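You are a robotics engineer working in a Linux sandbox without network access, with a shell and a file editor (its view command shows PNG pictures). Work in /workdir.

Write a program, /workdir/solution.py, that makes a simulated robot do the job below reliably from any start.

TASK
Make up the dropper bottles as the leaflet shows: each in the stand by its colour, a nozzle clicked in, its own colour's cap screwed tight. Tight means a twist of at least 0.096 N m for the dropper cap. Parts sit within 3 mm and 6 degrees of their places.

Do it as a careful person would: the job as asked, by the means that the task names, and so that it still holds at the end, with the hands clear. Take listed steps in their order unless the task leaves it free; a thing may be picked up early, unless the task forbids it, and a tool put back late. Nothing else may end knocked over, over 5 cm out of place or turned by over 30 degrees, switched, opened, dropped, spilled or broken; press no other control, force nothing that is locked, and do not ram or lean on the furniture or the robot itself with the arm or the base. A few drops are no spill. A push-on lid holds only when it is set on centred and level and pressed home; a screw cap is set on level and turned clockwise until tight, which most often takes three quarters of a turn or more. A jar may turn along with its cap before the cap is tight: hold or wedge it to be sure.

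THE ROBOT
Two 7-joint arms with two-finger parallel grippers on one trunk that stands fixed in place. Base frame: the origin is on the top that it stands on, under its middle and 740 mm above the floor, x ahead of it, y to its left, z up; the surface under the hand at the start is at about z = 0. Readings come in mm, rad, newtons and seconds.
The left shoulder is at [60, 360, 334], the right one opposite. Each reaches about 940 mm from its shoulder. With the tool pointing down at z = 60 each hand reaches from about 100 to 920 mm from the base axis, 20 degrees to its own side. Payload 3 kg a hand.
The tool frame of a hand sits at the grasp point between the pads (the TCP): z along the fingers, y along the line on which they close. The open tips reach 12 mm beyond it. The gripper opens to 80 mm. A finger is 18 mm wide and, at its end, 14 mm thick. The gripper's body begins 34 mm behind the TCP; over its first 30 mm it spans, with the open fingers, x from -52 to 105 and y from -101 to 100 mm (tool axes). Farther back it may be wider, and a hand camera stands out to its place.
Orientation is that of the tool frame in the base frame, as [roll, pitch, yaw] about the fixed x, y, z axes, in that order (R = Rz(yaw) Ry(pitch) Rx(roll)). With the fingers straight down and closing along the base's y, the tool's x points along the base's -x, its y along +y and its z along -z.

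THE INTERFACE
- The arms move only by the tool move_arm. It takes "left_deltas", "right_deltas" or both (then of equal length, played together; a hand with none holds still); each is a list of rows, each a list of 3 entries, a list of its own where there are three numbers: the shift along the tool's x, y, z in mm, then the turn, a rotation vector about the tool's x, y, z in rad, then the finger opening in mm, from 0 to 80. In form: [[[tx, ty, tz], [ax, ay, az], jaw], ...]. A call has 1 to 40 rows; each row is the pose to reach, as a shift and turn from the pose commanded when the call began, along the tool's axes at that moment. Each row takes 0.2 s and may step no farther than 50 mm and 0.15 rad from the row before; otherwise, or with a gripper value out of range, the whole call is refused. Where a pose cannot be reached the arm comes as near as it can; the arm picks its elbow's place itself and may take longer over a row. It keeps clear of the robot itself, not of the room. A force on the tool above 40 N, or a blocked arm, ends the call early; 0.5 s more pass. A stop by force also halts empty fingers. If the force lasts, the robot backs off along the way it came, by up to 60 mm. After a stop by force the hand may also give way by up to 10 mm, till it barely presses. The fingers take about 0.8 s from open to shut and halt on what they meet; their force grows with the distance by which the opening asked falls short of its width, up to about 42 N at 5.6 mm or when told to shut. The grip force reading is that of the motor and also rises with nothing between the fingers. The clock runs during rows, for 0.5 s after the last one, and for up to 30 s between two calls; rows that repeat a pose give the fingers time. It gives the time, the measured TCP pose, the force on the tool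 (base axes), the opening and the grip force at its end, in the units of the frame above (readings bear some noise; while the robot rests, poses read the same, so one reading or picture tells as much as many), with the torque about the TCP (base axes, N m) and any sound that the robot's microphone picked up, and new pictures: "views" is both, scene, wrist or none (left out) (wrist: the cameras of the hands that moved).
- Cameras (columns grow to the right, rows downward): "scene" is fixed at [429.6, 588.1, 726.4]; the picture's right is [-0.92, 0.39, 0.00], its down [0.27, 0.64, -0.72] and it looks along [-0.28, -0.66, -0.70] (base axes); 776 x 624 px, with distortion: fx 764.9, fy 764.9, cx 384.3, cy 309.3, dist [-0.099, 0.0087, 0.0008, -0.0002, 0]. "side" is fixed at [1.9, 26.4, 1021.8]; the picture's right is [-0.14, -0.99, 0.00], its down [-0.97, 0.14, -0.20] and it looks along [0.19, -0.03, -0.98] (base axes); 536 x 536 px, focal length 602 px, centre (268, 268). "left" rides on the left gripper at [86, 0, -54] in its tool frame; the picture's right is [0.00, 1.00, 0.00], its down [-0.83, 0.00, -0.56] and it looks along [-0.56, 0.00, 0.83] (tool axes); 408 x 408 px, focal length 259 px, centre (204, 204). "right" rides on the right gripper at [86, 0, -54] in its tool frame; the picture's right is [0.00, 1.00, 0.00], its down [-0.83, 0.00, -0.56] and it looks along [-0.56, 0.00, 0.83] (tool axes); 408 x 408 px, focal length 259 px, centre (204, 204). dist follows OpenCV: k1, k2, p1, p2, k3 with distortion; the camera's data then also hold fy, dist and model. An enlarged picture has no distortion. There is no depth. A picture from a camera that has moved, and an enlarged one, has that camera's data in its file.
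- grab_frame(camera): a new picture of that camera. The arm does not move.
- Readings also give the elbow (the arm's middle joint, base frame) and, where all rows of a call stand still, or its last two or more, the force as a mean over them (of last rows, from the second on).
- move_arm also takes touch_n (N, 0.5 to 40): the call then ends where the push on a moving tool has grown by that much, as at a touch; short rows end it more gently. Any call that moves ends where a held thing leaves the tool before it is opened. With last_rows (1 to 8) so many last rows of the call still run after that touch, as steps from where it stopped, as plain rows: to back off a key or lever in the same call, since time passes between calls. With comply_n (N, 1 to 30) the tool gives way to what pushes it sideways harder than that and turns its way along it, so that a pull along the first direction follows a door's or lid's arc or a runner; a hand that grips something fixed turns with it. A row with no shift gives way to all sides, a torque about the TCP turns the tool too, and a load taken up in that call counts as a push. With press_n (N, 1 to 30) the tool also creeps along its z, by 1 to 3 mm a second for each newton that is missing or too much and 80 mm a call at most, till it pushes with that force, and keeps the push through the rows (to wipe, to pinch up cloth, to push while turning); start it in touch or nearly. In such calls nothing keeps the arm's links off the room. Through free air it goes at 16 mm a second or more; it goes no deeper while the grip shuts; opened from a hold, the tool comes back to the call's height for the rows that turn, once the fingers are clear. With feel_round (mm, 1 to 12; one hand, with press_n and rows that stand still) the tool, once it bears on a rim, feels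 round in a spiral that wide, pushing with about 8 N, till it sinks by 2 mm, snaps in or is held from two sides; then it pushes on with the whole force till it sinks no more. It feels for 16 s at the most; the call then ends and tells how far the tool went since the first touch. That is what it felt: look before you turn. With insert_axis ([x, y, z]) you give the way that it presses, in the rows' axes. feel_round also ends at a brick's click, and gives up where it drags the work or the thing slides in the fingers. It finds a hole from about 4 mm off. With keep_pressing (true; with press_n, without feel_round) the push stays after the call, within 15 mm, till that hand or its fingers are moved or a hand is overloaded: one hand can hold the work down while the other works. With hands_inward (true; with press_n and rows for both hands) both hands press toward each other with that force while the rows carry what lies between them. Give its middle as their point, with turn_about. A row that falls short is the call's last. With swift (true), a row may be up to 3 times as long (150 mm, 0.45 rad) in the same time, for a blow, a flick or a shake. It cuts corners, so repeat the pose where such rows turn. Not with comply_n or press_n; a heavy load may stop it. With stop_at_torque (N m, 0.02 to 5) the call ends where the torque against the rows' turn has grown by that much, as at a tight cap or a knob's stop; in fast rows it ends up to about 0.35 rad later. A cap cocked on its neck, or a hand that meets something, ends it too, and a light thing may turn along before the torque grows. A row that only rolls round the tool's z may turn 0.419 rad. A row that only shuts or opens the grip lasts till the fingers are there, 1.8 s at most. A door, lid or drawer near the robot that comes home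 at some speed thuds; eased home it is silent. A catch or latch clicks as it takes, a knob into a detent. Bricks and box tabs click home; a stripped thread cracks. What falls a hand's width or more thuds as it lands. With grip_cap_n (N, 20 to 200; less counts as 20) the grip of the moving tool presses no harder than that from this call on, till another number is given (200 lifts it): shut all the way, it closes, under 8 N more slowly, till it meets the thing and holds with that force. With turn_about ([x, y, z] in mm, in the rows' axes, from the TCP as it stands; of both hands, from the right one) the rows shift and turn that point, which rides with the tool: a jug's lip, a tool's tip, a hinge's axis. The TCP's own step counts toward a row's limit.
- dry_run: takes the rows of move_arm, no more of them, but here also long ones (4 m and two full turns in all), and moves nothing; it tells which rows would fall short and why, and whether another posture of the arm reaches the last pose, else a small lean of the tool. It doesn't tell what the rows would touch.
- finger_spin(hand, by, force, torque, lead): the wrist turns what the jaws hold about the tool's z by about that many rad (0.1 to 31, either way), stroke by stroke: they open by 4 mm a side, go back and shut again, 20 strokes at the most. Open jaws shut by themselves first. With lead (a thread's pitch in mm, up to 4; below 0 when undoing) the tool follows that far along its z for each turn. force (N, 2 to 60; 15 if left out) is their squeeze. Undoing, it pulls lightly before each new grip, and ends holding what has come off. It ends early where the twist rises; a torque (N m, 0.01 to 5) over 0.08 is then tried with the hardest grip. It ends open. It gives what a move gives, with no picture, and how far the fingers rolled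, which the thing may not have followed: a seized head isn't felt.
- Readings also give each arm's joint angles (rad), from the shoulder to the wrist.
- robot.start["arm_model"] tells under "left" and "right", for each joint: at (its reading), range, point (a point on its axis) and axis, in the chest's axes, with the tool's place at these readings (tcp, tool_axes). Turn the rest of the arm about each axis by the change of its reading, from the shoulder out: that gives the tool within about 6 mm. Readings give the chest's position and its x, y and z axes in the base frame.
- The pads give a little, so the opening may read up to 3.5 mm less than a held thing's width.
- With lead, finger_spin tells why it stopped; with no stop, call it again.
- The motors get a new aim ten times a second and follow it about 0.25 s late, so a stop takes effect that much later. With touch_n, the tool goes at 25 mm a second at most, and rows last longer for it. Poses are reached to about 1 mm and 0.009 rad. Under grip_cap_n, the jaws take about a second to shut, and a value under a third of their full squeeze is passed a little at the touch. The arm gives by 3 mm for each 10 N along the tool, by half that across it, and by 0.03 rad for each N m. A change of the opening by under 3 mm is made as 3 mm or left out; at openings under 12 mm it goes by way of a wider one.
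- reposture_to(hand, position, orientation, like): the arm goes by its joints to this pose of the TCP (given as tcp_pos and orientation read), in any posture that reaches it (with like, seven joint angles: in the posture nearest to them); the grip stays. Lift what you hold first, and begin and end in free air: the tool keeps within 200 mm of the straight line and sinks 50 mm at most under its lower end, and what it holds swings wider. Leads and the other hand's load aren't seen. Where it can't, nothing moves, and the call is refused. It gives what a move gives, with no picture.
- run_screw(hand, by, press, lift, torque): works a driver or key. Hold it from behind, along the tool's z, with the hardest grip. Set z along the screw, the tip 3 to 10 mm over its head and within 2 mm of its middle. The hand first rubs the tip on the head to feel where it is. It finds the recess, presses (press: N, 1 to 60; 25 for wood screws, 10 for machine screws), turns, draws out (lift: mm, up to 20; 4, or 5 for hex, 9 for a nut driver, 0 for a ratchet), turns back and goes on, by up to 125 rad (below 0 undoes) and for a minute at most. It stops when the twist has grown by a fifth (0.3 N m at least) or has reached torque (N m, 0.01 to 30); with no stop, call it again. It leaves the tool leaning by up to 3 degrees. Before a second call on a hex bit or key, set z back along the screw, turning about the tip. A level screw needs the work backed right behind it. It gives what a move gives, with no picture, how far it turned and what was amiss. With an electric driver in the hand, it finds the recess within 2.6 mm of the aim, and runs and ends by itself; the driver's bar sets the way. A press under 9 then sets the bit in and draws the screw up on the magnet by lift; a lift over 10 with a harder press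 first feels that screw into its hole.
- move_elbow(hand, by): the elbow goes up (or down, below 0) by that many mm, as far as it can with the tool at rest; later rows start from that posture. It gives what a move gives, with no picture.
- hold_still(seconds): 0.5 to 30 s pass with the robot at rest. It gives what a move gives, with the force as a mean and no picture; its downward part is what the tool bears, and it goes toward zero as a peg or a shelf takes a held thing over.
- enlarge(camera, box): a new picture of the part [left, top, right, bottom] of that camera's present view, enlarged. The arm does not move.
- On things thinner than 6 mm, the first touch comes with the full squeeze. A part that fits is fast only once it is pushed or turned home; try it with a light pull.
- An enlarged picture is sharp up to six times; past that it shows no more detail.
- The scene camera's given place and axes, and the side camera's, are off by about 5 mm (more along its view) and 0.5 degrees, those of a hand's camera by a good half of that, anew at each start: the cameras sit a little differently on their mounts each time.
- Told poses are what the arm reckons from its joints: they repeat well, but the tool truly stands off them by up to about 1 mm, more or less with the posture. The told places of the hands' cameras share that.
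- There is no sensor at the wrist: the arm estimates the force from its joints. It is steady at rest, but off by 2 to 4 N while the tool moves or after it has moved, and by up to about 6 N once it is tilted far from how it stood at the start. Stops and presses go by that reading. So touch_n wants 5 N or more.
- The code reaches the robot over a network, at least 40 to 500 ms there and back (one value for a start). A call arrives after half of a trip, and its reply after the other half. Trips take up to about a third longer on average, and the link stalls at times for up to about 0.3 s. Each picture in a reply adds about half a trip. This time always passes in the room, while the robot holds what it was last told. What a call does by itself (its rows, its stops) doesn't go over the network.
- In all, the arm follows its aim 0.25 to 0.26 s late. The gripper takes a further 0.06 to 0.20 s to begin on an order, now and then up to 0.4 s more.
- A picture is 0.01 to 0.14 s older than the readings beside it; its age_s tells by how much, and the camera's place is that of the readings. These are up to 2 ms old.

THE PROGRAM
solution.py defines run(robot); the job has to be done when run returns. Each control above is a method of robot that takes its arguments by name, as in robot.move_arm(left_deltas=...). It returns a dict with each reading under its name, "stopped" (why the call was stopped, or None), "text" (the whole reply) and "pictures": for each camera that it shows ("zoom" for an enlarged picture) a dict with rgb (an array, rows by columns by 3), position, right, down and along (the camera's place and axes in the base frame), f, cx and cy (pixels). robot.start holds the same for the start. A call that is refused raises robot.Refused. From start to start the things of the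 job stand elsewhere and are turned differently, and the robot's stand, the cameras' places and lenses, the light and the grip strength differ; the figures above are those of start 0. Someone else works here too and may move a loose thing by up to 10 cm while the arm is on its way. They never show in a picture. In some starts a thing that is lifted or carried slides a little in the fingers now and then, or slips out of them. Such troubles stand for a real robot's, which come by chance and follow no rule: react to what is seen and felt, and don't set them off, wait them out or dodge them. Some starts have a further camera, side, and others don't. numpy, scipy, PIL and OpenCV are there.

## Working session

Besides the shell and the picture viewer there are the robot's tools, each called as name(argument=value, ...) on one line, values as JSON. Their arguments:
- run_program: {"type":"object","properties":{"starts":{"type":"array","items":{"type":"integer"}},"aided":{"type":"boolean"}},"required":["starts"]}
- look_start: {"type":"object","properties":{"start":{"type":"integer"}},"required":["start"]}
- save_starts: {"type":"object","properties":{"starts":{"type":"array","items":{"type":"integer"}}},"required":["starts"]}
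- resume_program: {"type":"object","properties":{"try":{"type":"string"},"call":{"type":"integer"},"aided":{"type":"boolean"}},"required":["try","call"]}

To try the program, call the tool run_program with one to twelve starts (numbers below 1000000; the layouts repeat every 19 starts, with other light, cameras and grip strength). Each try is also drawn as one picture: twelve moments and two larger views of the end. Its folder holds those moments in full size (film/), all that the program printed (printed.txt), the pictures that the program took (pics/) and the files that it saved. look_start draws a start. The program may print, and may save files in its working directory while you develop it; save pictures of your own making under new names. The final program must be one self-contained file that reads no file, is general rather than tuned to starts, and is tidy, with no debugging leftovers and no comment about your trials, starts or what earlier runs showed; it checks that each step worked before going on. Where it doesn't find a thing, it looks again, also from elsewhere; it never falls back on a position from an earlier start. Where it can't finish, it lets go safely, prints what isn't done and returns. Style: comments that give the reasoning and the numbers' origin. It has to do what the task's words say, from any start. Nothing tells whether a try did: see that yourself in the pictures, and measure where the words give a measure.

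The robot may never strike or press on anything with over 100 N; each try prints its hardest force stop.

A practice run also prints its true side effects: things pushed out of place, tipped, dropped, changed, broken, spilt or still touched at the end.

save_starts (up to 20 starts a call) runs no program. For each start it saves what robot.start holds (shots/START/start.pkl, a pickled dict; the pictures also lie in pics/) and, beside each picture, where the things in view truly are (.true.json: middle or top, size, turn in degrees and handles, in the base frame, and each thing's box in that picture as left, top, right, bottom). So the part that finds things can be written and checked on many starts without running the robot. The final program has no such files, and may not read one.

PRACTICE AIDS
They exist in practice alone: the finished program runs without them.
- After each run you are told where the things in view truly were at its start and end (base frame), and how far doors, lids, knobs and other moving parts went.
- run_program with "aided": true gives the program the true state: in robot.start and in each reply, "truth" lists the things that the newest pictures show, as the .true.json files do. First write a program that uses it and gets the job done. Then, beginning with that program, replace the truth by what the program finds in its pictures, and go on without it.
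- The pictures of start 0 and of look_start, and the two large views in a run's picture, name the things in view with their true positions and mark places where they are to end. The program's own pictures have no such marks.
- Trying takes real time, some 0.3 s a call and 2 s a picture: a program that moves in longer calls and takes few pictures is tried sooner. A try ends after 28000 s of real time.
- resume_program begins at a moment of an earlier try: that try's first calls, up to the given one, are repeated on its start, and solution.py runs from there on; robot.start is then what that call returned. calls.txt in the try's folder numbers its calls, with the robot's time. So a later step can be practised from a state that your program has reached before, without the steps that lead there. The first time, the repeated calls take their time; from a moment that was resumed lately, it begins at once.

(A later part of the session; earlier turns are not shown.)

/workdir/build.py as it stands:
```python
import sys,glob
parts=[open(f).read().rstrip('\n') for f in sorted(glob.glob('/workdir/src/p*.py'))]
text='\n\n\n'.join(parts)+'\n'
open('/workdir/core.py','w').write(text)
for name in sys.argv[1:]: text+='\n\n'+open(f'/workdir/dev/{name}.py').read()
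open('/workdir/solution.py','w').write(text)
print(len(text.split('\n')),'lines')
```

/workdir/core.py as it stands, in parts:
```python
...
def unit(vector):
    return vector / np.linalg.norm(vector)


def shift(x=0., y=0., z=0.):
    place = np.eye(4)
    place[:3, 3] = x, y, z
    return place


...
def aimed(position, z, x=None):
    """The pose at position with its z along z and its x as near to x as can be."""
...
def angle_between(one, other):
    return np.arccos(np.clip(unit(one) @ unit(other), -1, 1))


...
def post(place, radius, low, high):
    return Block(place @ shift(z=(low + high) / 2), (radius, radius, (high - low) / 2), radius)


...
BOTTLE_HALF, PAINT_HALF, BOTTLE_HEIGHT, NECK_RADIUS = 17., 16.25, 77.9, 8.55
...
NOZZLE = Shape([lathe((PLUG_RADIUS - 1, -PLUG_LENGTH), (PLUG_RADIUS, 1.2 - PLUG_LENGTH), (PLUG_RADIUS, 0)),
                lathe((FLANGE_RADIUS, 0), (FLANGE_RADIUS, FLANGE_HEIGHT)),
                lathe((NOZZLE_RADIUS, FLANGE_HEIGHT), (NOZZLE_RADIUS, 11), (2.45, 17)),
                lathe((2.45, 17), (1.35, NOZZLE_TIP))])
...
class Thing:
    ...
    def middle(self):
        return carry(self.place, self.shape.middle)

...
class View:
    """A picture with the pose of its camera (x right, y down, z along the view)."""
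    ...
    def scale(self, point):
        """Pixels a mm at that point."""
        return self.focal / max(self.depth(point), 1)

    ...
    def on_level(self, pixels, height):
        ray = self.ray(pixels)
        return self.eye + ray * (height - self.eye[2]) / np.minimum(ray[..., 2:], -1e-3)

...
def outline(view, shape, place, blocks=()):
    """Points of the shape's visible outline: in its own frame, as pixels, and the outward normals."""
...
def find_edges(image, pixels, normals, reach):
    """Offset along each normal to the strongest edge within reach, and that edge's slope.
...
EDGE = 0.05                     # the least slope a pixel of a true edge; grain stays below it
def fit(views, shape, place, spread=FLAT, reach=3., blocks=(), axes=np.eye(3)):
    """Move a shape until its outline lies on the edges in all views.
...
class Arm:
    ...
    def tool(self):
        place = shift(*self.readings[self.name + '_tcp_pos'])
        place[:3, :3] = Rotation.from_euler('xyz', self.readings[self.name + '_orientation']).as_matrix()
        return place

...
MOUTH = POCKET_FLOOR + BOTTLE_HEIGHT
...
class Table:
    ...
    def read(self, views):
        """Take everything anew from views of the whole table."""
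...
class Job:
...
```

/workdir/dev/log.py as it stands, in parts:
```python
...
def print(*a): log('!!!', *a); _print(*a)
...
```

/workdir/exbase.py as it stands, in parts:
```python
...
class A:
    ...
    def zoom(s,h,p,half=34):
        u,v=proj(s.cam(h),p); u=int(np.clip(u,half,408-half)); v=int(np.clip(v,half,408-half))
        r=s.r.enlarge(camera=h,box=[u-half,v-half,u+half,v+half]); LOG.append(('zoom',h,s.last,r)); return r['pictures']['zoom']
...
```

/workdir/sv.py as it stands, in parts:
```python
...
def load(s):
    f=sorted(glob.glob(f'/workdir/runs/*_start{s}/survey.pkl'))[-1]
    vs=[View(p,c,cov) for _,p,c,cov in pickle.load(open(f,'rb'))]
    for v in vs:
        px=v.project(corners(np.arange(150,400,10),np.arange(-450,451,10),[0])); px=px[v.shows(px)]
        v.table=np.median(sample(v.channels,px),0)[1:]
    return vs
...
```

View /tmp/m88.png

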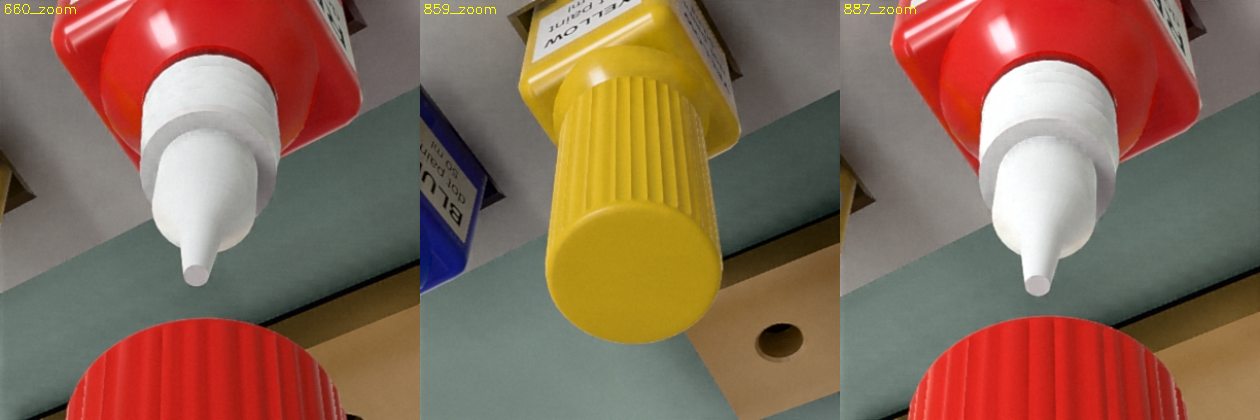

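```bash
cd /workdir && sed -n 1,157p src/p3_vision.py; sed -n 22,46p src/p2_shapes.py; sed -n '/def look(self/,$p' src/p4_arm.py
```

```text
# ---------------------------------------------------------------- pictures and outline fitting

class View:
    """A picture with the pose of its camera (x right, y down, z along the view)."""

    def __init__(self, picture, camera, covers=(), table=(0, 0)):
        """covers: convex pieces in front of all else. table: the table's green and warm in this camera."""
        self.rgb, self.focal, self.camera, self.table = picture['rgb'], picture['f'], camera, table
        self.centre = np.array([picture['cx'], picture['cy']]) - 0.5    # pixel k spans k to k + 1
        self.size = np.array(self.rgb.shape[1::-1])
        self.eye = camera[:3, 3]
        # Differences of logarithms keep a surface's colour the same in light and shade.
        red, green, blue = cv2.split(np.log(cv2.GaussianBlur(self.rgb.astype(np.float32), (0, 0), 0.8) + 8))
        # Light, green and warm. White differs from the table by only 0.1 in green, so that is raised above shadows.
        self.channels = cv2.merge([(red + green + blue) / 3, 5 * (green - (red + blue) / 2), red - blue])
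        self.covers = [self.hull(cover)[1] for cover in covers]
        self.maps = {}

    def depth(self, points):
        return (points - self.eye) @ self.camera[:3, 2]

    def project(self, points):
        local = (points - self.eye) @ self.camera[:3, :3]
        return self.centre + self.focal * local[..., :2] / np.maximum(local[..., 2:], 1)

    def scale(self, point):
        """Pixels a mm at that point."""
        return self.focal / max(self.depth(point), 1)

    def ray(self, pixels):
        flat = (np.asarray(pixels, float) - self.centre) / self.focal
        return np.concatenate([flat, np.ones_like(flat[..., :1])], -1) @ self.camera[:3, :3].T

    def on_level(self, pixels, height):
        ray = self.ray(pixels)
        return self.eye + ray * (height - self.eye[2]) / np.minimum(ray[..., 2:], -1e-3)

    def hull(self, points):
        pixels = self.project(points)
        order = cv2.convexHull(pixels.astype(np.float32), returnPoints=False).ravel()
        return order, pixels[order]

    def shows(self, pixels, margin=2):
        """Which pixels lie in the picture and are not behind a finger."""
        seen = ((pixels > margin) & (pixels < self.size - 1 - margin)).all(-1)
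        for cover in self.covers:
            seen &= outside(cover, pixels) > margin
        return seen

    def hidden(self, points, blocks):
        """Which points have a block between them and the camera."""
        steps = np.geomspace(1.5, 150, 30)
        toward = self.eye - points
        rays = points[:, None] + steps[:, None] * (toward / np.linalg.norm(toward, axis=1)[:, None])[:, None]
        middle = rays.mean(0)
        width = np.linalg.norm(rays[:, 0] - middle[0], axis=1).max()
        hidden = np.zeros(len(points), bool)
        for block in blocks:
            near = block.distance(middle) < width
            if near.any():
                hidden |= (block.distance(rays[:, near]) < -0.3).any(1)
        return hidden

    def likeness(self, colour):
        """From 0 to 1, how much each pixel looks like that colour; 'any' is all but the table's."""
        if colour not in self.maps:
            light, green, warm = cv2.split(self.channels)
            light, green, warm = light - np.median(light), (green - self.table[0]) / 5, warm - self.table[1]
            # Sun and shade change the table's green by 0.02 and its warm by 0.2; each ramp begins there or beyond.
            if colour == 'red':
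                found = ramp(-green, 0.2, 0.4) * ramp(warm, 0.5, 0.9)
            elif colour == 'yellow':
                found = ramp(green, 0.05, 0.2) * ramp(warm, 0.7, 1.2)
            elif colour == 'blue':
                found = ramp(-warm, 0.5, 0.9)
            elif colour == 'wood':
                found = ramp(warm, 0.35, 0.6) * ramp(-np.abs(green + 0.05), -0.25, -0.15)
            elif colour == 'bright':    # white has the hue of the grey stand, but is brighter by 0.3
                found = self.likeness('white') * ramp(light, -0.4, 0.5)
            elif colour == 'white':
                found = (ramp(-green, 0.015, 0.07) * ramp(-np.abs(warm), -0.65, -0.45) * ramp(green, -0.35, -0.25)
                         * ramp(light, -1.2, -0.8))
            else:
                found = np.maximum(ramp(-green, 0.015, 0.07), ramp(np.abs(warm), 0.35, 0.6))
            self.maps[colour] = cv2.convertScaleAbs(found, alpha=255)      # as bytes, to spare memory
        return self.maps[colour] * np.float32(1 / 255)


def ramp(values, low, high):
    return np.clip((values - low) / (high - low), 0, 1).astype(np.float32)


def sample(image, pixels):
    pixels = np.asarray(pixels, np.float32)
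    if pixels.ndim == 2:
        return sample(image, pixels[None])[0]
    return cv2.remap(image, pixels[..., 0], pixels[..., 1], cv2.INTER_LINEAR, borderMode=cv2.BORDER_REPLICATE)


def sides(hull):
    edges = np.roll(hull, -1, 0) - hull
    lengths = np.linalg.norm(edges, axis=1) + 1e-9
    return edges, lengths, np.c_[edges[:, 1], -edges[:, 0]] / lengths[:, None]


def outside(hull, pixels):
    """How far pixels lie outside a convex polygon (below 0: inside)."""
    _, lengths, normals = sides(hull)
    real = lengths > 1e-3
    return (pixels @ normals[real].T - (hull * normals).sum(1)[real]).max(-1)


def outline(view, shape, place, blocks=()):
    """Points of the shape's visible outline: in its own frame, as pixels, and the outward normals."""
    spacing = max(1.5, shape.radius * view.scale(carry(place, shape.middle)) / 25)
    pieces = shape.pieces + shape.marks
    hulls = [view.hull(carry(place, piece)) for piece in pieces]
    found = []
    for k, (order, hull) in enumerate(hulls):
        edges, lengths, normals = sides(hull)
        ends = np.cumsum(lengths)
        along = np.arange(spacing / 2, ends[-1], spacing)
        side = np.searchsorted(ends, along)
        share = (1 - (ends[side] - along) / lengths[side])[:, None]
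        points = pieces[k][order[side]] * (1 - share) + pieces[k][np.roll(order, -1)[side]] * share
        pixels = hull[side] + edges[side] * share
        seen = view.shows(pixels)
        for m, (_, other) in enumerate(hulls):
            if m != k and k < len(shape.pieces):
                seen &= outside(other, pixels) > 0.5
        found.append(np.c_[points, pixels, normals[side]][seen])
    found = np.vstack(found)
    if len(found):
        found = found[~view.hidden(carry(place, found[:, :3]), blocks)]
    return found[:, :3], found[:, 3:5], found[:, 5:]


def find_edges(image, pixels, normals, reach):
    """Offset along each normal to the strongest edge within reach, and that edge's slope.

    In a picture of one channel only edges from dark to bright count.
    """
    steps = np.arange(-reach - 1, reach + 1.01, 0.5)
    profile = sample(image, pixels[:, None] + normals[:, None] * steps[:, None])
    slope = profile[:, 2:] - profile[:, :-2]
    if slope.ndim == 3:
        slope = np.linalg.norm(slope, axis=2)
    steps = steps[1:-1]
    best = np.argmax((slope * (1 - 0.4 * (steps / reach) ** 2))[:, 1:-1], 1) + 1
    before, peak, after = (slope[np.arange(len(best)), best + k] for k in (-1, 0, 1))
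    vertex = np.clip(0.5 * (before - after) / np.minimum(before - 2 * peak + after, -1e-9), -1, 1)
    return steps[best] + 0.5 * vertex, peak


FLAT = (30, 30, 0, 0, 0, 1)     # spreads for a thing that rests on a level: x, y and its turn about z
EDGE = 0.05                     # the least slope a pixel of a true edge; grain stays below it

class Shape:
    """A solid as convex pieces. Marks are convex too, but lie on it in plain view."""

    def __init__(self, pieces, marks=()):
        self.pieces, self.marks = list(pieces), list(marks)
        points = np.vstack(self.pieces + self.marks)
        self.middle = (points.min(0) + points.max(0)) / 2
        self.radius = np.linalg.norm(points - self.middle, axis=1).max()


NOZZLE = Shape([lathe((PLUG_RADIUS - 1, -PLUG_LENGTH), (PLUG_RADIUS, 1.2 - PLUG_LENGTH), (PLUG_RADIUS, 0)),
                lathe((FLANGE_RADIUS, 0), (FLANGE_RADIUS, FLANGE_HEIGHT)),
                lathe((NOZZLE_RADIUS, FLANGE_HEIGHT), (NOZZLE_RADIUS, 11), (2.45, 17)),
                lathe((2.45, 17), (1.35, NOZZLE_TIP))])
CAP = Shape([lathe((CAP_RADIUS - 0.5, -CAP_HALF), (CAP_RADIUS, 0.5 - CAP_HALF), (CAP_RADIUS, CAP_HALF - 1.6),
                   (CAP_RADIUS - 0.5, CAP_HALF - 0.5), (CAP_RADIUS - 1.6, CAP_HALF))])
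NECK = Shape([lathe((8.8, 64.9), (8.8, 76))], [ring(6.9, BOTTLE_HEIGHT), ring(8, BOTTLE_HEIGHT)])     # thread and rim
BOTTLE = Shape([lathe((0.2, 0, PAINT_HALF - 3.3), (3.1, 3.3, PAINT_HALF), (3.1, 54.2, PAINT_HALF),
                      (0.7, 56.6, PAINT_HALF - 2.4)),
                lathe((15.8, 56.6), (NECK_RADIUS, 65.5))], [lathe((NECK_RADIUS, 65.5), (NECK_RADIUS, BOTTLE_HEIGHT))])
STAND = Shape([lathe((1, 0, STAND_HALF), (1, STAND_HEIGHT, STAND_HALF))],
              [ring(7.5, STAND_HEIGHT) + (k * PITCH, DOT_Y, 0) for k in (-1, 0, 1)])
HOLDER = Shape([lathe((0.5, 0, HOLDER_HALF), (0.5, HOLDER_HEIGHT, HOLDER_HALF))])
LEAFLET = Shape([carry(turn(Y * LEAFLET_LEAN), corners([-4], (-LEAFLET_HALF, LEAFLET_HALF), (0, LEAFLET_LENGTH)))])
SHAPES = {'nozzle': NOZZLE, 'cap': CAP, 'bottle': BOTTLE, 'stand': STAND, 'holder': HOLDER, 'leaflet': LEAFLET}
    def look(self, point=None, radius=None):
        picture = self.picture(point, radius)
        return View(picture, self.tool @ self.mount, self.fingers(), self.table)

    def panorama(self):
        """The whole picture three times enlarged, from nine parts that are matched to it in exposure."""
        whole = self.picture()
        height, width = (size // 3 for size in whole['rgb'].shape[:2])
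        tiles = []
        for v, u in itertools.product((0, height, 2 * height), (0, width, 2 * width)):
            tile = self.robot.enlarge(camera=self.name, box=[u, v, u + width, v + height])['pictures']['zoom']
            wanted, got = (cv2.resize(image, (12, 12), interpolation=cv2.INTER_AREA) + 1.
                           for image in (whole['rgb'][v:v + height, u:u + width], tile['rgb']))
            gain = np.median(wanted / got, (0, 1))
            tiles.append(dict(tile, rgb=np.clip(tile['rgb'] * gain + 0.5, 0, 255).astype(np.uint8)))
        rgb = np.vstack([np.hstack([tile['rgb'] for tile in tiles[k:k + 3]]) for k in (0, 3, 6)])
        view = View(dict(tiles[0], rgb=rgb), self.tool @ self.mount, self.fingers(), self.table)
        if self.table is None:      # most of the strip in front of the robot is bare table
            pixels = view.project(corners(np.arange(150, 400, 10), np.arange(-450, 451, 10), [0]))
            view.table = self.table = np.median(sample(view.channels, pixels[view.shows(pixels)]), 0)[1:]
        return view

    def calibrate(self):
        """Find the camera's seat from the fingers, nearly shut and wide open."""
        shots = []
        for opening, spots, radius in ((16, [0], 26), (80, [-47, 47], 15)):
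            self.grip(opening)
            shots += [(self.picture(carry(self.tool, (8, y, 2)), radius), self.opening) for y in spots]
        self.mount = calibrate(shots)
```

```bash
cd /workdir && cat > /tmp/n88.py <<'E'
from t_mock import *
import json
def view(k,d='runs/059_start88'):
    j=json.load(open(f'{d}/pics/{k:03d}_zoom.json')); j['rgb']=cv2.imread(f'{d}/pics/{k:03d}_zoom.png')[...,::-1].copy()
    return View(j,aimed(j['position'],j['along'],j['right']))
def las(v,seat,aheads=(0,-2,2),sides=(0,),reach=3):
    blocks=[post(seat, NECK_RADIUS, -20, 0)]; best=0,None
    for ahead in aheads:
      for s in sides:
        place,match=fit([v],NOZZLE,shift(*ahead*v.camera[:2,1]+s*v.camera[:2,0],0)@seat,(3,3,0,0,0,0),reach,blocks)
        best=max(best,(match,place),key=first)
    return best
ims=[]
for k in (660,887,981):
    v=view(k); seat=shift(322,139,MOUTH)
    m,p=las(v,seat,(0,-2,2,4,-4),(0,-3,3)); print(k,round(m,2),p[:3,3])
    im=np.ascontiguousarray(v.rgb[...,::-1]).copy()
    _,px,nn=outline(v,NOZZLE,p,[post(p, NECK_RADIUS, -20, 0)])
    off,sl=find_edges(v.channels,px,nn,2.5*max(v.scale(p[:3,3])/3,1))
    for q,s_,o in zip(px,sl,off): cv2.circle(im,tuple(q.round().astype(int)),1,(0,200,0) if s_>EDGE and abs(o)<v.scale(p[:3,3])/3 else (0,0,255) if s_>EDGE else (255,0,0),-1)
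    ims.append(im)
    for a in (-4,-2,0,2,4):
        print('   ',[round(float(las(v,shift(*a*unit(v.camera[:2,1])+s*v.camera[:2,0],0)@p)[0]),2) for s in (-4,-3,-2,0,2,3,4)])
cv2.imwrite('/tmp/o88.png',np.hstack(ims))
E
PYTHONPATH=.:$PYTHONPATH timeout 500 python /tmp/n88.py
```

```text
660 0.52 [325.51 142.74  81.8 ]
    [0.33, 0.36, 0.45, 0.45, 0.47, 0.35, 0.37]
    [0.28, 0.45, 0.45, 0.45, 0.47, 0.35, 0.38]
    [0.26, 0.45, 0.45, 0.45, 0.47, 0.48, 0.36]
    [0.3, 0.49, 0.49, 0.52, 0.51, 0.53, 0.3]
    [0.34, 0.31, 0.32, 0.51, 0.52, 0.53, 0.27]
887 0.53 [325.53 143.29  81.8 ]
    [0.32, 0.3, 0.48, 0.48, 0.47, 0.43, 0.35]
    [0.31, 0.48, 0.48, 0.48, 0.48, 0.3, 0.33]
    [0.23, 0.47, 0.48, 0.48, 0.48, 0.43, 0.32]
    [0.26, 0.51, 0.51, 0.52, 0.51, 0.35, 0.26]
    [0.38, 0.42, 0.42, 0.47, 0.53, 0.51, 0.24]
981 0.53 [325.75 143.66  81.8 ]
    [0.35, 0.3, 0.49, 0.48, 0.48, 0.35, 0.37]
    [0.3, 0.49, 0.49, 0.48, 0.48, 0.34, 0.33]
    [0.23, 0.49, 0.49, 0.49, 0.48, 0.38, 0.32]
    [0.23, 0.52, 0.53, 0.53, 0.51, 0.52, 0.27]
    [0.33, 0.4, 0.41, 0.46, 0.53, 0.51, 0.28]
```

View /tmp/o88.png

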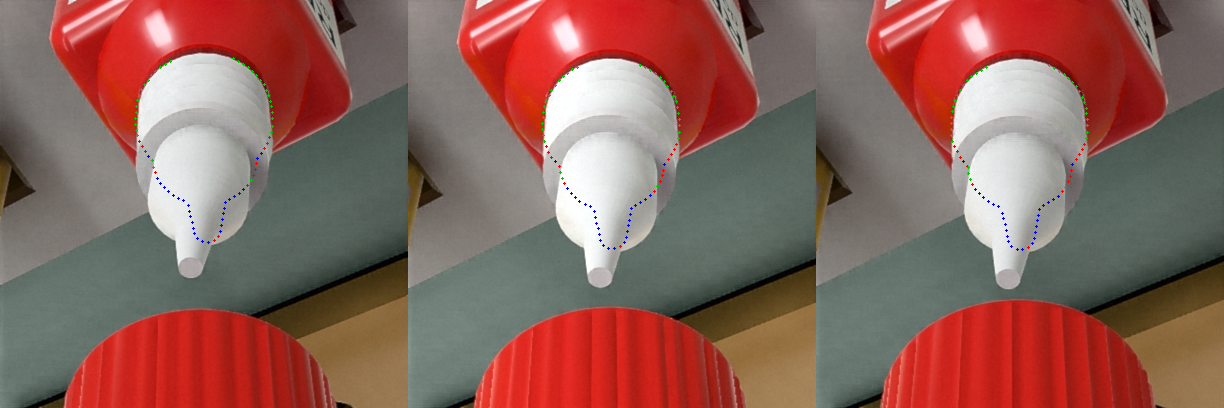

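```bash
cd /workdir && cat > /tmp/n88b.py <<'E'
exec(open('/tmp/n88.py').read().split('ims=[]')[0])
ims=[]
for k in (660,887,981):
    v=view(k); seat=shift(322,139,MOUTH); best=0,None
    for a in range(-4,11,1):
        m,p=las(v,shift(*a*unit(v.camera[:2,1]),0)@seat,(0,)); print(f'{a}:{m:.2f}@{p[:2,3].round(1)}',end=' ')
        if a>1: best=max(best,(m,p),key=first)
    print(); p=best[1]
    im=np.ascontiguousarray(v.rgb[...,::-1]).copy()
    _,px,nn=outline(v,NOZZLE,p,[post(p, NECK_RADIUS, -20, 0)])
    off,sl=find_edges(v.channels,px,nn,2.5*max(v.scale(p[:3,3])/3,1))
    for q,s_,o in zip(px,sl,off): cv2.circle(im,tuple(q.round().astype(int)),1,(0,200,0) if s_>EDGE and abs(o)<v.scale(p[:3,3])/3 else (0,0,255) if s_>EDGE else (255,0,0),-1)
    cv2.circle(im,(204,204),3,(0,255,255),-1)
    ims.append(im[30:330,50:350])
cv2.imwrite('/tmp/o88.png',cv2.resize(np.hstack(ims),None,fx=1.6,fy=1.6))
E
PYTHONPATH=.:$PYTHONPATH timeout 500 python /tmp/n88b.py
```

```text
-4:0.45@[325.5 142.8] -3:0.30@[325.  141.9] -2:0.22@[323.4 138.9] -1:0.32@[322.4 137.7] 0:0.31@[322.4 137.6] 1:0.31@[322.3 137.6] 2:0.32@[322.4 137.6] 3:0.31@[322.4 137.5] 4:0.36@[322.3 136.5] 5:0.35@[322.  136.2] 6:0.29@[321.2 135.9] 7:0.13@[319.7 135.3] 8:0.15@[319.7 134.5] 9:0.22@[318.4 133.3] 10:0.17@[317.3 130. ] 
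-4:0.47@[325.6 143.4] -3:0.29@[324.2 141. ] -2:0.45@[322.6 137.9] -1:0.42@[322.5 137.9] 0:0.42@[322.5 137.9] 1:0.42@[322.4 137.9] 2:0.42@[322.4 137.9] 3:0.37@[322.5 137.9] 4:0.35@[322.1 136.6] 5:0.38@[322.  136.5] 6:0.36@[321.3 136.3] 7:0.17@[319.9 133.8] 8:0.19@[319.3 132.3] 9:0.21@[318.  129.4] 10:0.19@[317.9 129.1] 
-4:0.29@[325.4 143. ] -3:0.25@[323.7 139.6] -2:0.42@[322.6 138.2] -1:0.41@[322.6 138.1] 0:0.42@[322.6 138.1] 1:0.46@[322.7 138.1] 2:0.44@[322.7 138.1] 3:0.36@[322.6 137.7] 4:0.34@[322.6 137.6] 5:0.33@[321.8 136.7] 6:0.20@[319.8 135.5] 7:0.18@[319.8 134.9] 8:0.12@[318.7 132.6] 9:0.18@[317.8 132.2] 10:0.19@[317.5 131.2] 
```

View /tmp/o88.png

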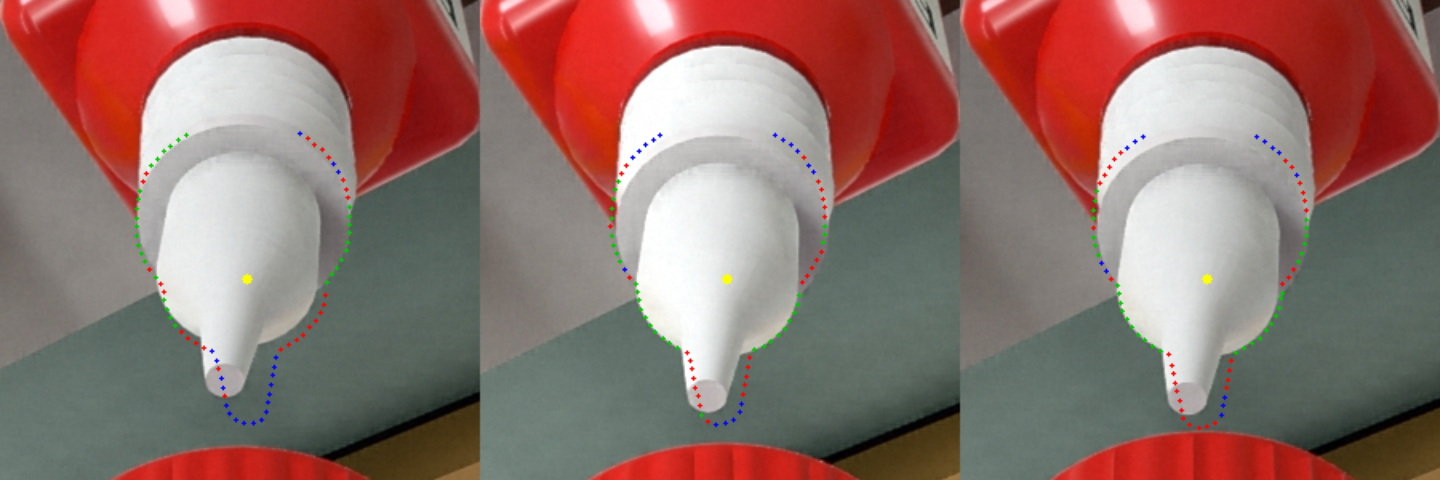

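```bash
cd /workdir && cat > tilts.py <<'E'
"""Tilt of seated nozzles in the close-ups of log-free runs."""
from t_mock import *
import json,os
def view(f):
    j=json.load(open(f)); j['rgb']=cv2.imread(f[:-4]+'png')[...,::-1].copy()
    return View(j,aimed(j['position'],j['along'],j['right']))
for d in sorted(x for p in sys.argv[1:] for x in glob.glob(f'runs/{p}*')):
    row=[]
    for f in sorted(glob.glob(d+'/pics/*zoom.json'),key=lambda f:int(os.path.basename(f).split('_')[0])):
        j=json.load(open(f))
        if not(abs(j['along'][2]+.83)<.02 and (218<j['position'][2]<231 or 188<j['position'][2]<198)): continue
        v=view(f); mid=v.on_level(v.size/2,MOUTH+NOZZLE.middle[2])
        if v.scale(mid)<6: continue
        c=v.rgb[180:230,185:225].reshape(-1,3).mean(0)
        if np.ptp(c)>40: continue
        best=0,None
        for a in (0,2,-2,4,-4):
            seat=shift(*mid[:2]+a*unit(v.camera[:2,1]),MOUTH)
            for _ in range(2): seat,m=fit([v],NOZZLE,seat,(3,3,0,.1,.1,0),3,[post(seat, NECK_RADIUS, -20, 0)])
            best=max(best,(m,seat),key=first)
        m,p=best
        if m>.55: row.append(f"{os.path.basename(f)[:-10]}@{p[0,3]:.0f},{p[1,3]:.0f}:{np.degrees(angle_between(p[:3,2],Z)):.1f}({m:.2f})")
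    print(d[5:],' '.join(row),flush=True)
E
timeout 560 python tilts.py 059 057; grep -l "tilt" runs/*/printed.txt | tail -5
```

```text
057_start73 1073@246,89:7.2(0.56) 1219@239,153:9.6(0.63) 1367@253,25:3.3(0.65)
057_start74 1041@249,73:0.2(0.78) 1189@187,56:0.2(0.76) 1341@310,92:0.3(0.65)
057_start75 
057_start81 978@299,35:0.4(0.73) 1130@321,96:1.0(0.73) 1278@345,157:0.8(0.77) 1323@346,161:0.9(0.70)
057_start84 779@318,82:4.1(0.69) 935@344,140:3.3(0.70) 1072@293,22:4.2(0.77)
057_start86 656@350,-39:1.3(0.71) 819@385,85:0.8(0.76) 959@368,25:9.3(0.58)
059_start79 751@321,-59:7.7(0.75) 1047@320,7:2.9(0.76)
059_start80 750@248,90:4.3(0.66) 836@308,68:1.0(0.66) 942@248,89:0.5(0.72) 1076@370,47:1.5(0.64)
059_start83 632@356,2:0.1(0.78) 784@292,5:1.5(0.77) 932@229,9:1.1(0.73)
059_start87 853@193,-20:5.1(0.66) 1007@256,-5:5.2(0.74) 1242@318,16:2.2(0.74)
059_start88 660@323,137:5.2(0.70) 776@259,133:2.5(0.69) 887@323,137:4.1(0.68) 981@323,138:3.5(0.68) 1138@195,128:0.4(0.71)
059_start94 684@334,-65:3.1(0.82) 824@202,-52:2.7(0.70) 981@270,-57:2.2(0.76)
runs/006_start3/printed.txt
```

```bash
cd /workdir && cat dev/log.py; grep -n "tilt" runs/006_start3/printed.txt | head -5 | cut -c1-400; python - <<'E'
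import json
j=json.load(open('/workdir/shots/12/pics/000_scene.true.json')) 
L=j if isinstance(j,list) else j.get('things',j)
for t in L:
    if 'nozzle' in t['name'] or 'cap' in t['name']: print(t)
E
sed -n 1,21p src/p2_shapes.py
```

```text
import pickle, re, time as _time, sys as _sys, traceback
np.set_printoptions(precision=2, suppress=True, linewidth=170)
LOGF = open('log.txt', 'w'); _T0 = _time.time(); _print = print
def log(*a): _print(*a, file=LOGF, flush=True)
def print(*a): log('!!!', *a); _print(*a)
def extra(reply):
    return [l for l in reply['text'].split('\n') if l and not l.startswith(('t:', 'left_', 'right_', 'chest', 'left joints', 'right joints', 'head pan'))]
_call = Arm.call
def call(self, control, **a):
    try: r = _call(self, control, **a)
    except Trouble as e: log('   X', self.name, control, e); raise
    h = self.name
    if control != 'hold_still' or extra(r):
        opt = {k: v for k, v in a.items() if not k.endswith('deltas') and k not in ('hand', 'position', 'orientation', 'like')}
        n = len(a.get(h + '_deltas', []))
        dq = np.abs(self.joints - a['like']).max() if 'like' in a else 0
        log(f"      {r['t']:.1f} {h[0]} {control} {n or ''} {opt or ''} p={r[h+'_tcp_pos']} F={r[h+'_contact_force']} Mz={r[h+'_moment'][2]} w={r[h+'_grip_width']}", f'DQ={dq:.2f}' if dq > .05 else '', extra(r) or "")
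    return r
Arm.call = call
NDRAW = [0]; FITS = []; INSIDE = [0]
def draw(tag, views, shape=None, place=None, blocks=()):
    ims = []
    for v in views:
        im = v.rgb[..., ::-1].copy()
        if shape is not None:
            for p in outline(v, shape, place, blocks)[1]: cv2.circle(im, (int(round(p[0])), int(round(p[1]))), 1, (0, 255, 0), -1)
        ims.append(im)
    NDRAW[0] += 1; cv2.imwrite(f'fit{NDRAW[0]:03d}_{tag}.jpg', np.hstack(ims)); return NDRAW[0]
_fit = fit
def fit(views, shape, place, spread=FLAT, reach=3., blocks=(), axes=np.eye(3)):
    r = _fit(views, shape, place, spread, reach, blocks, axes)
    if INSIDE[0] == 1: FITS.append((views, shape, place, spread, reach, blocks, axes, r))
    return r
def quiet(f):
    def g(*a, **k):
        old, INSIDE[0] = INSIDE[0], 2
        try: return f(*a, **k)
        finally: INSIDE[0] = old
    return g
identify = quiet(identify)
def slim(v): return (cv2.imencode('.png', v.rgb)[1], v.focal, v.centre, v.camera, v.covers, v.table)
def watch(name):
    f = getattr(Job, name)
    def g(self, *a, **k):
        old, INSIDE[0] = INSIDE[0], 1; FITS.clear()
        try: return f(self, *a, **k)
        finally:
            INSIDE[0] = old
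            if FITS:
                views, shape, start, spread, reach, blocks, axes, (place, match) = max(FITS, key=lambda x: x[-1][1])
                kind = {id(s): n for n, s in [*SHAPES.items(), ('neck', NECK)]}[id(shape)]
                n = draw(f'{name[8:12]}_{kind}', views[-1:], shape, place, blocks); start = FITS[0][2]
                d = (carry(place, shape.middle) - carry(start, shape.middle)) @ axes; w = rotation_of(place @ inverse(start)) @ axes
                log(f'   {name} {kind} #{n} match={match:.2f} fits={len(FITS)} d={d} w={w} at={place[:3, 3]}')
                pickle.dump((name, kind, [slim(v) for v in views], start, spread, reach, [(b.place, b.half, b.rounding) for b in blocks if isinstance(b, Block)], axes, place, match), open(f'fit{n:03d}.pkl', 'wb'))
                FITS.clear()
    setattr(Job, name, g)
for _n in ('measure_fixtures', 'measure_resting', 'measure_held', 'measure_seat', 'look_at_seat', 'look_at_cap'): watch(_n)
def trace(name, show):
    f = getattr(Job, name)
    def g(self, *a, **k):
        log(f"{name.upper()} t={self.arms[0].readings['t']:.0f} real={_time.time() - _T0:.0f}", show(self, *a)); r = f(self, *a, **k)
        if name in ('press', 'lower'): log('   ->', r)
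        return r
    setattr(Job, name, g)
trace('take', lambda s, p, w: f'{p} at {p.middle} axis {p.axis} leans={p.leans} {w.arm.name} {w.grasp.use} open={w.grasp.opening:.0f} cost={w.cost:.1f}')
for _n in ('hand_over', 'put_in', 'screw'): trace(_n, lambda s, a, c, *r: f'{a.name} {c}')
for _n in ('put_down', 'press', 'lower', 'peel', 'check_hold'): trace(_n, lambda s, a, *r: a.name)
for _n in ('survey', 'clear', 'resume'): trace(_n, lambda s, *r: r)
_close = Job.close
def close(self, arm, part, width):
    try: _close(self, arm, part, width)
    finally:
        ph = ''
        if str(part) == 'cap' and 'truth' in arm.readings:
            T = arm.robot.grab_frame(camera=arm.name)['truth']; c = [t for t in T if 'cap' in t['name'] and np.linalg.norm(t['centre'] - arm.tool[:3, 3]) < 25]
            if c: ph = f"phase={(np.degrees(np.arctan2(arm.tool[1, 0], arm.tool[0, 0])) - c[0]['yaw'] + 15) % 30 - 15:.1f} off={carry(inverse(arm.tool), c[0]['centre']).round(1)}"
        log(f'   close {arm.name} {part} w={arm.opening}', ph)
Job.close = close
_twist = Job.twist
def twist(self, arm, span, free):
    q = arm.joints[6]; r = _twist(self, arm, span, free); log(f'   twist span={span:.1f} free={free:.1f} turned={abs(arm.joints[6] - q):.2f} w={arm.opening} -> {r}'); return r
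Job.twist = twist
_read = Table.read; NREAD = [0]
def read(self, views):
    NREAD[0] += 1; pickle.dump(([slim(v) for v in views], self.stage, self.dots), open(f'survey{NREAD[0]}.pkl', 'wb'))
    quiet(_read)(self, views)
    log('   table', self.dots, self.stand.place[:2, 3], [f'{p} {p.middle.round()} {"L" * p.leans}' for p in self.parts], 'missing', self.missing())
Table.read = read
_search = Table.search
def search(self, views):
    quiet(_search)(self, views)
    log('   table searched', [f'{p} {p.middle.round()} {p.axis} {"L" * p.leans}' for p in self.parts], 'missing', self.missing())
Table.search = search
_run = run
def run(robot):
    pickle.dump(dict(robot.start, pictures=None), open('readings.pkl', 'wb'))
    try: _run(robot)
    except Exception: log(traceback.format_exc()); raise
    log('END', _time.time() - _T0)
1:['head pan, tilt: [-0.038, 1.19]']
2:['head pan, tilt: [-0.038, 1.19]']
3:['head pan, tilt: [-0.038, 1.19]']
4:['head pan, tilt: [-0.038, 1.19]']
5:['head pan, tilt: [-0.038, 1.19]']
{'name': 'dropper nozzle', 'centre': [106.0, 35.0, 6.0], 'size': [17.0, 17.0, 33.0], 'yaw': -163.0, 'tilt': 105, 'foot_top_z': [-8.0, 20.0], 'box': [245, 361, 263, 382]}
{'name': 'dropper cap', 'centre': [415.0, -178.0, 13.0], 'size': [26.0, 26.0, 43.0], 'yaw': 22.0, 'tilt': 90, 'foot_top_z': [0.0, 26.0], 'box': [469, 506, 516, 540]}
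{'name': 'dropper nozzle', 'centre': [302.0, 30.0, 26.0], 'size': [17.0, 17.0, 33.0], 'yaw': -88.0, 'tilt': 0, 'foot_top_z': [9.0, 42.0], 'box': [395, 364, 408, 383]}
{'name': 'dropper cap', 'centre': [201.0, -87.0, 13.0], 'size': [26.0, 26.0, 43.0], 'yaw': -15.0, 'tilt': 90, 'foot_top_z': [0.0, 26.0], 'box': [287, 429, 329, 460]}
{'name': 'dropper nozzle', 'centre': [469.0, -21.0, 6.0], 'size': [17.0, 17.0, 33.0], 'yaw': -3.0, 'tilt': 105, 'foot_top_z': [-8.0, 20.0], 'box': [520, 409, 543, 433]}
{'name': 'dropper cap', 'centre': [320.0, -99.0, 13.0], 'size': [26.0, 26.0, 43.0], 'yaw': -96.0, 'tilt': 90, 'foot_top_z': [0.0, 26.0], 'box': [393, 438, 421, 481]}
{'name': 'nozzle holder', 'centre': [302.0, 30.0, 8.0], 'size': [50.0, 135.0, 16.0], 'yaw': -88.0, 'tilt': 0, 'foot_top_z': [0.0, 16.0], 'box': [346, 363, 454, 403]}
# ---------------------------------------------------------------- the things of the job
# All sizes were measured by fitting outlines to enlarged pictures of the parts.

COLOURS = ('red', 'yellow', 'blue')
STEPS = ('bottle', 'nozzle', 'cap')     # the parts, in the leaflet's order

# Nozzle: origin in the flange's underside, z toward the tip.
PLUG_RADIUS, PLUG_LENGTH, FLANGE_RADIUS, FLANGE_HEIGHT, NOZZLE_RADIUS, NOZZLE_TIP = 5.85, 7., 8.35, 2., 6.05, 26.
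NOZZLE_RISE = -0.27             # of its axis when it lies on flange and tip
# Cap: origin in the middle, z toward the closed end.
CAP_RADIUS, CAP_HALF = 13., 21.5
# Bottle: origin in the middle of its foot. Its wall is clear, so what shows is the paint within.
BOTTLE_HALF, PAINT_HALF, BOTTLE_HEIGHT, NECK_RADIUS = 17., 16.25, 77.9, 8.55
# Stand: origin under its middle, x along the row of pockets, y from the dots to the pockets.
STAND_HALF, STAND_HEIGHT, PITCH, DOT_Y, POCKET_Y, POCKET_FLOOR = (105., 43.), 26., 64., -28., 9., 3.9
# Nozzle holder: origin under its middle, x along its three holes.
HOLDER_HALF, HOLDER_HEIGHT = (67.5, 25.), 16.
# Leaflet: an A3 sheet that leans back; origin in the middle of its lower edge, x away from the robot.
LEAFLET_HALF, LEAFLET_LENGTH, LEAFLET_LEAN = 210., 297., 0.52
```

```bash
cd /workdir && cat > dev/tilt.py <<'E'
def true_near(arm, spot, radius=25):
    T = arm.robot.grab_frame(camera=arm.name).get('truth', [])
    return ' '.join(f"{t['name'].split()[-1]}{[int(c) for c in t['centre']]}/{t['tilt']}" for t in T
                    if t['name'] in ('dropper nozzle', 'dropper cap', 'paint bottle') and np.linalg.norm(np.subtract(t['centre'][:2], spot[:2])) < radius)
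_press = Job.press
def press(self, arm):
    _print('  before', arm.name, true_near(arm, arm.tool[:3, 3]), f'tool tilt {np.degrees(angle_between(arm.tool[:3, 2], -Z)):.1f}')
    r = _press(self, arm)
    _print('  pressed', r, 'snap' in arm.sounds, true_near(arm, arm.tool[:3, 3]), f'tool tilt {np.degrees(angle_between(arm.tool[:3, 2], -Z)):.1f}')
    return r
Job.press = press
_finish = Job.finish
def finish(self, arm, kind, colour, seat):
    _finish(self, arm, kind, colour, seat)
    if kind != 'bottle': _print(kind, colour, true_near(arm, seat[:3, 3]))
Job.finish = finish
E
python build.py log tilt
```

```text
2322 lines
```

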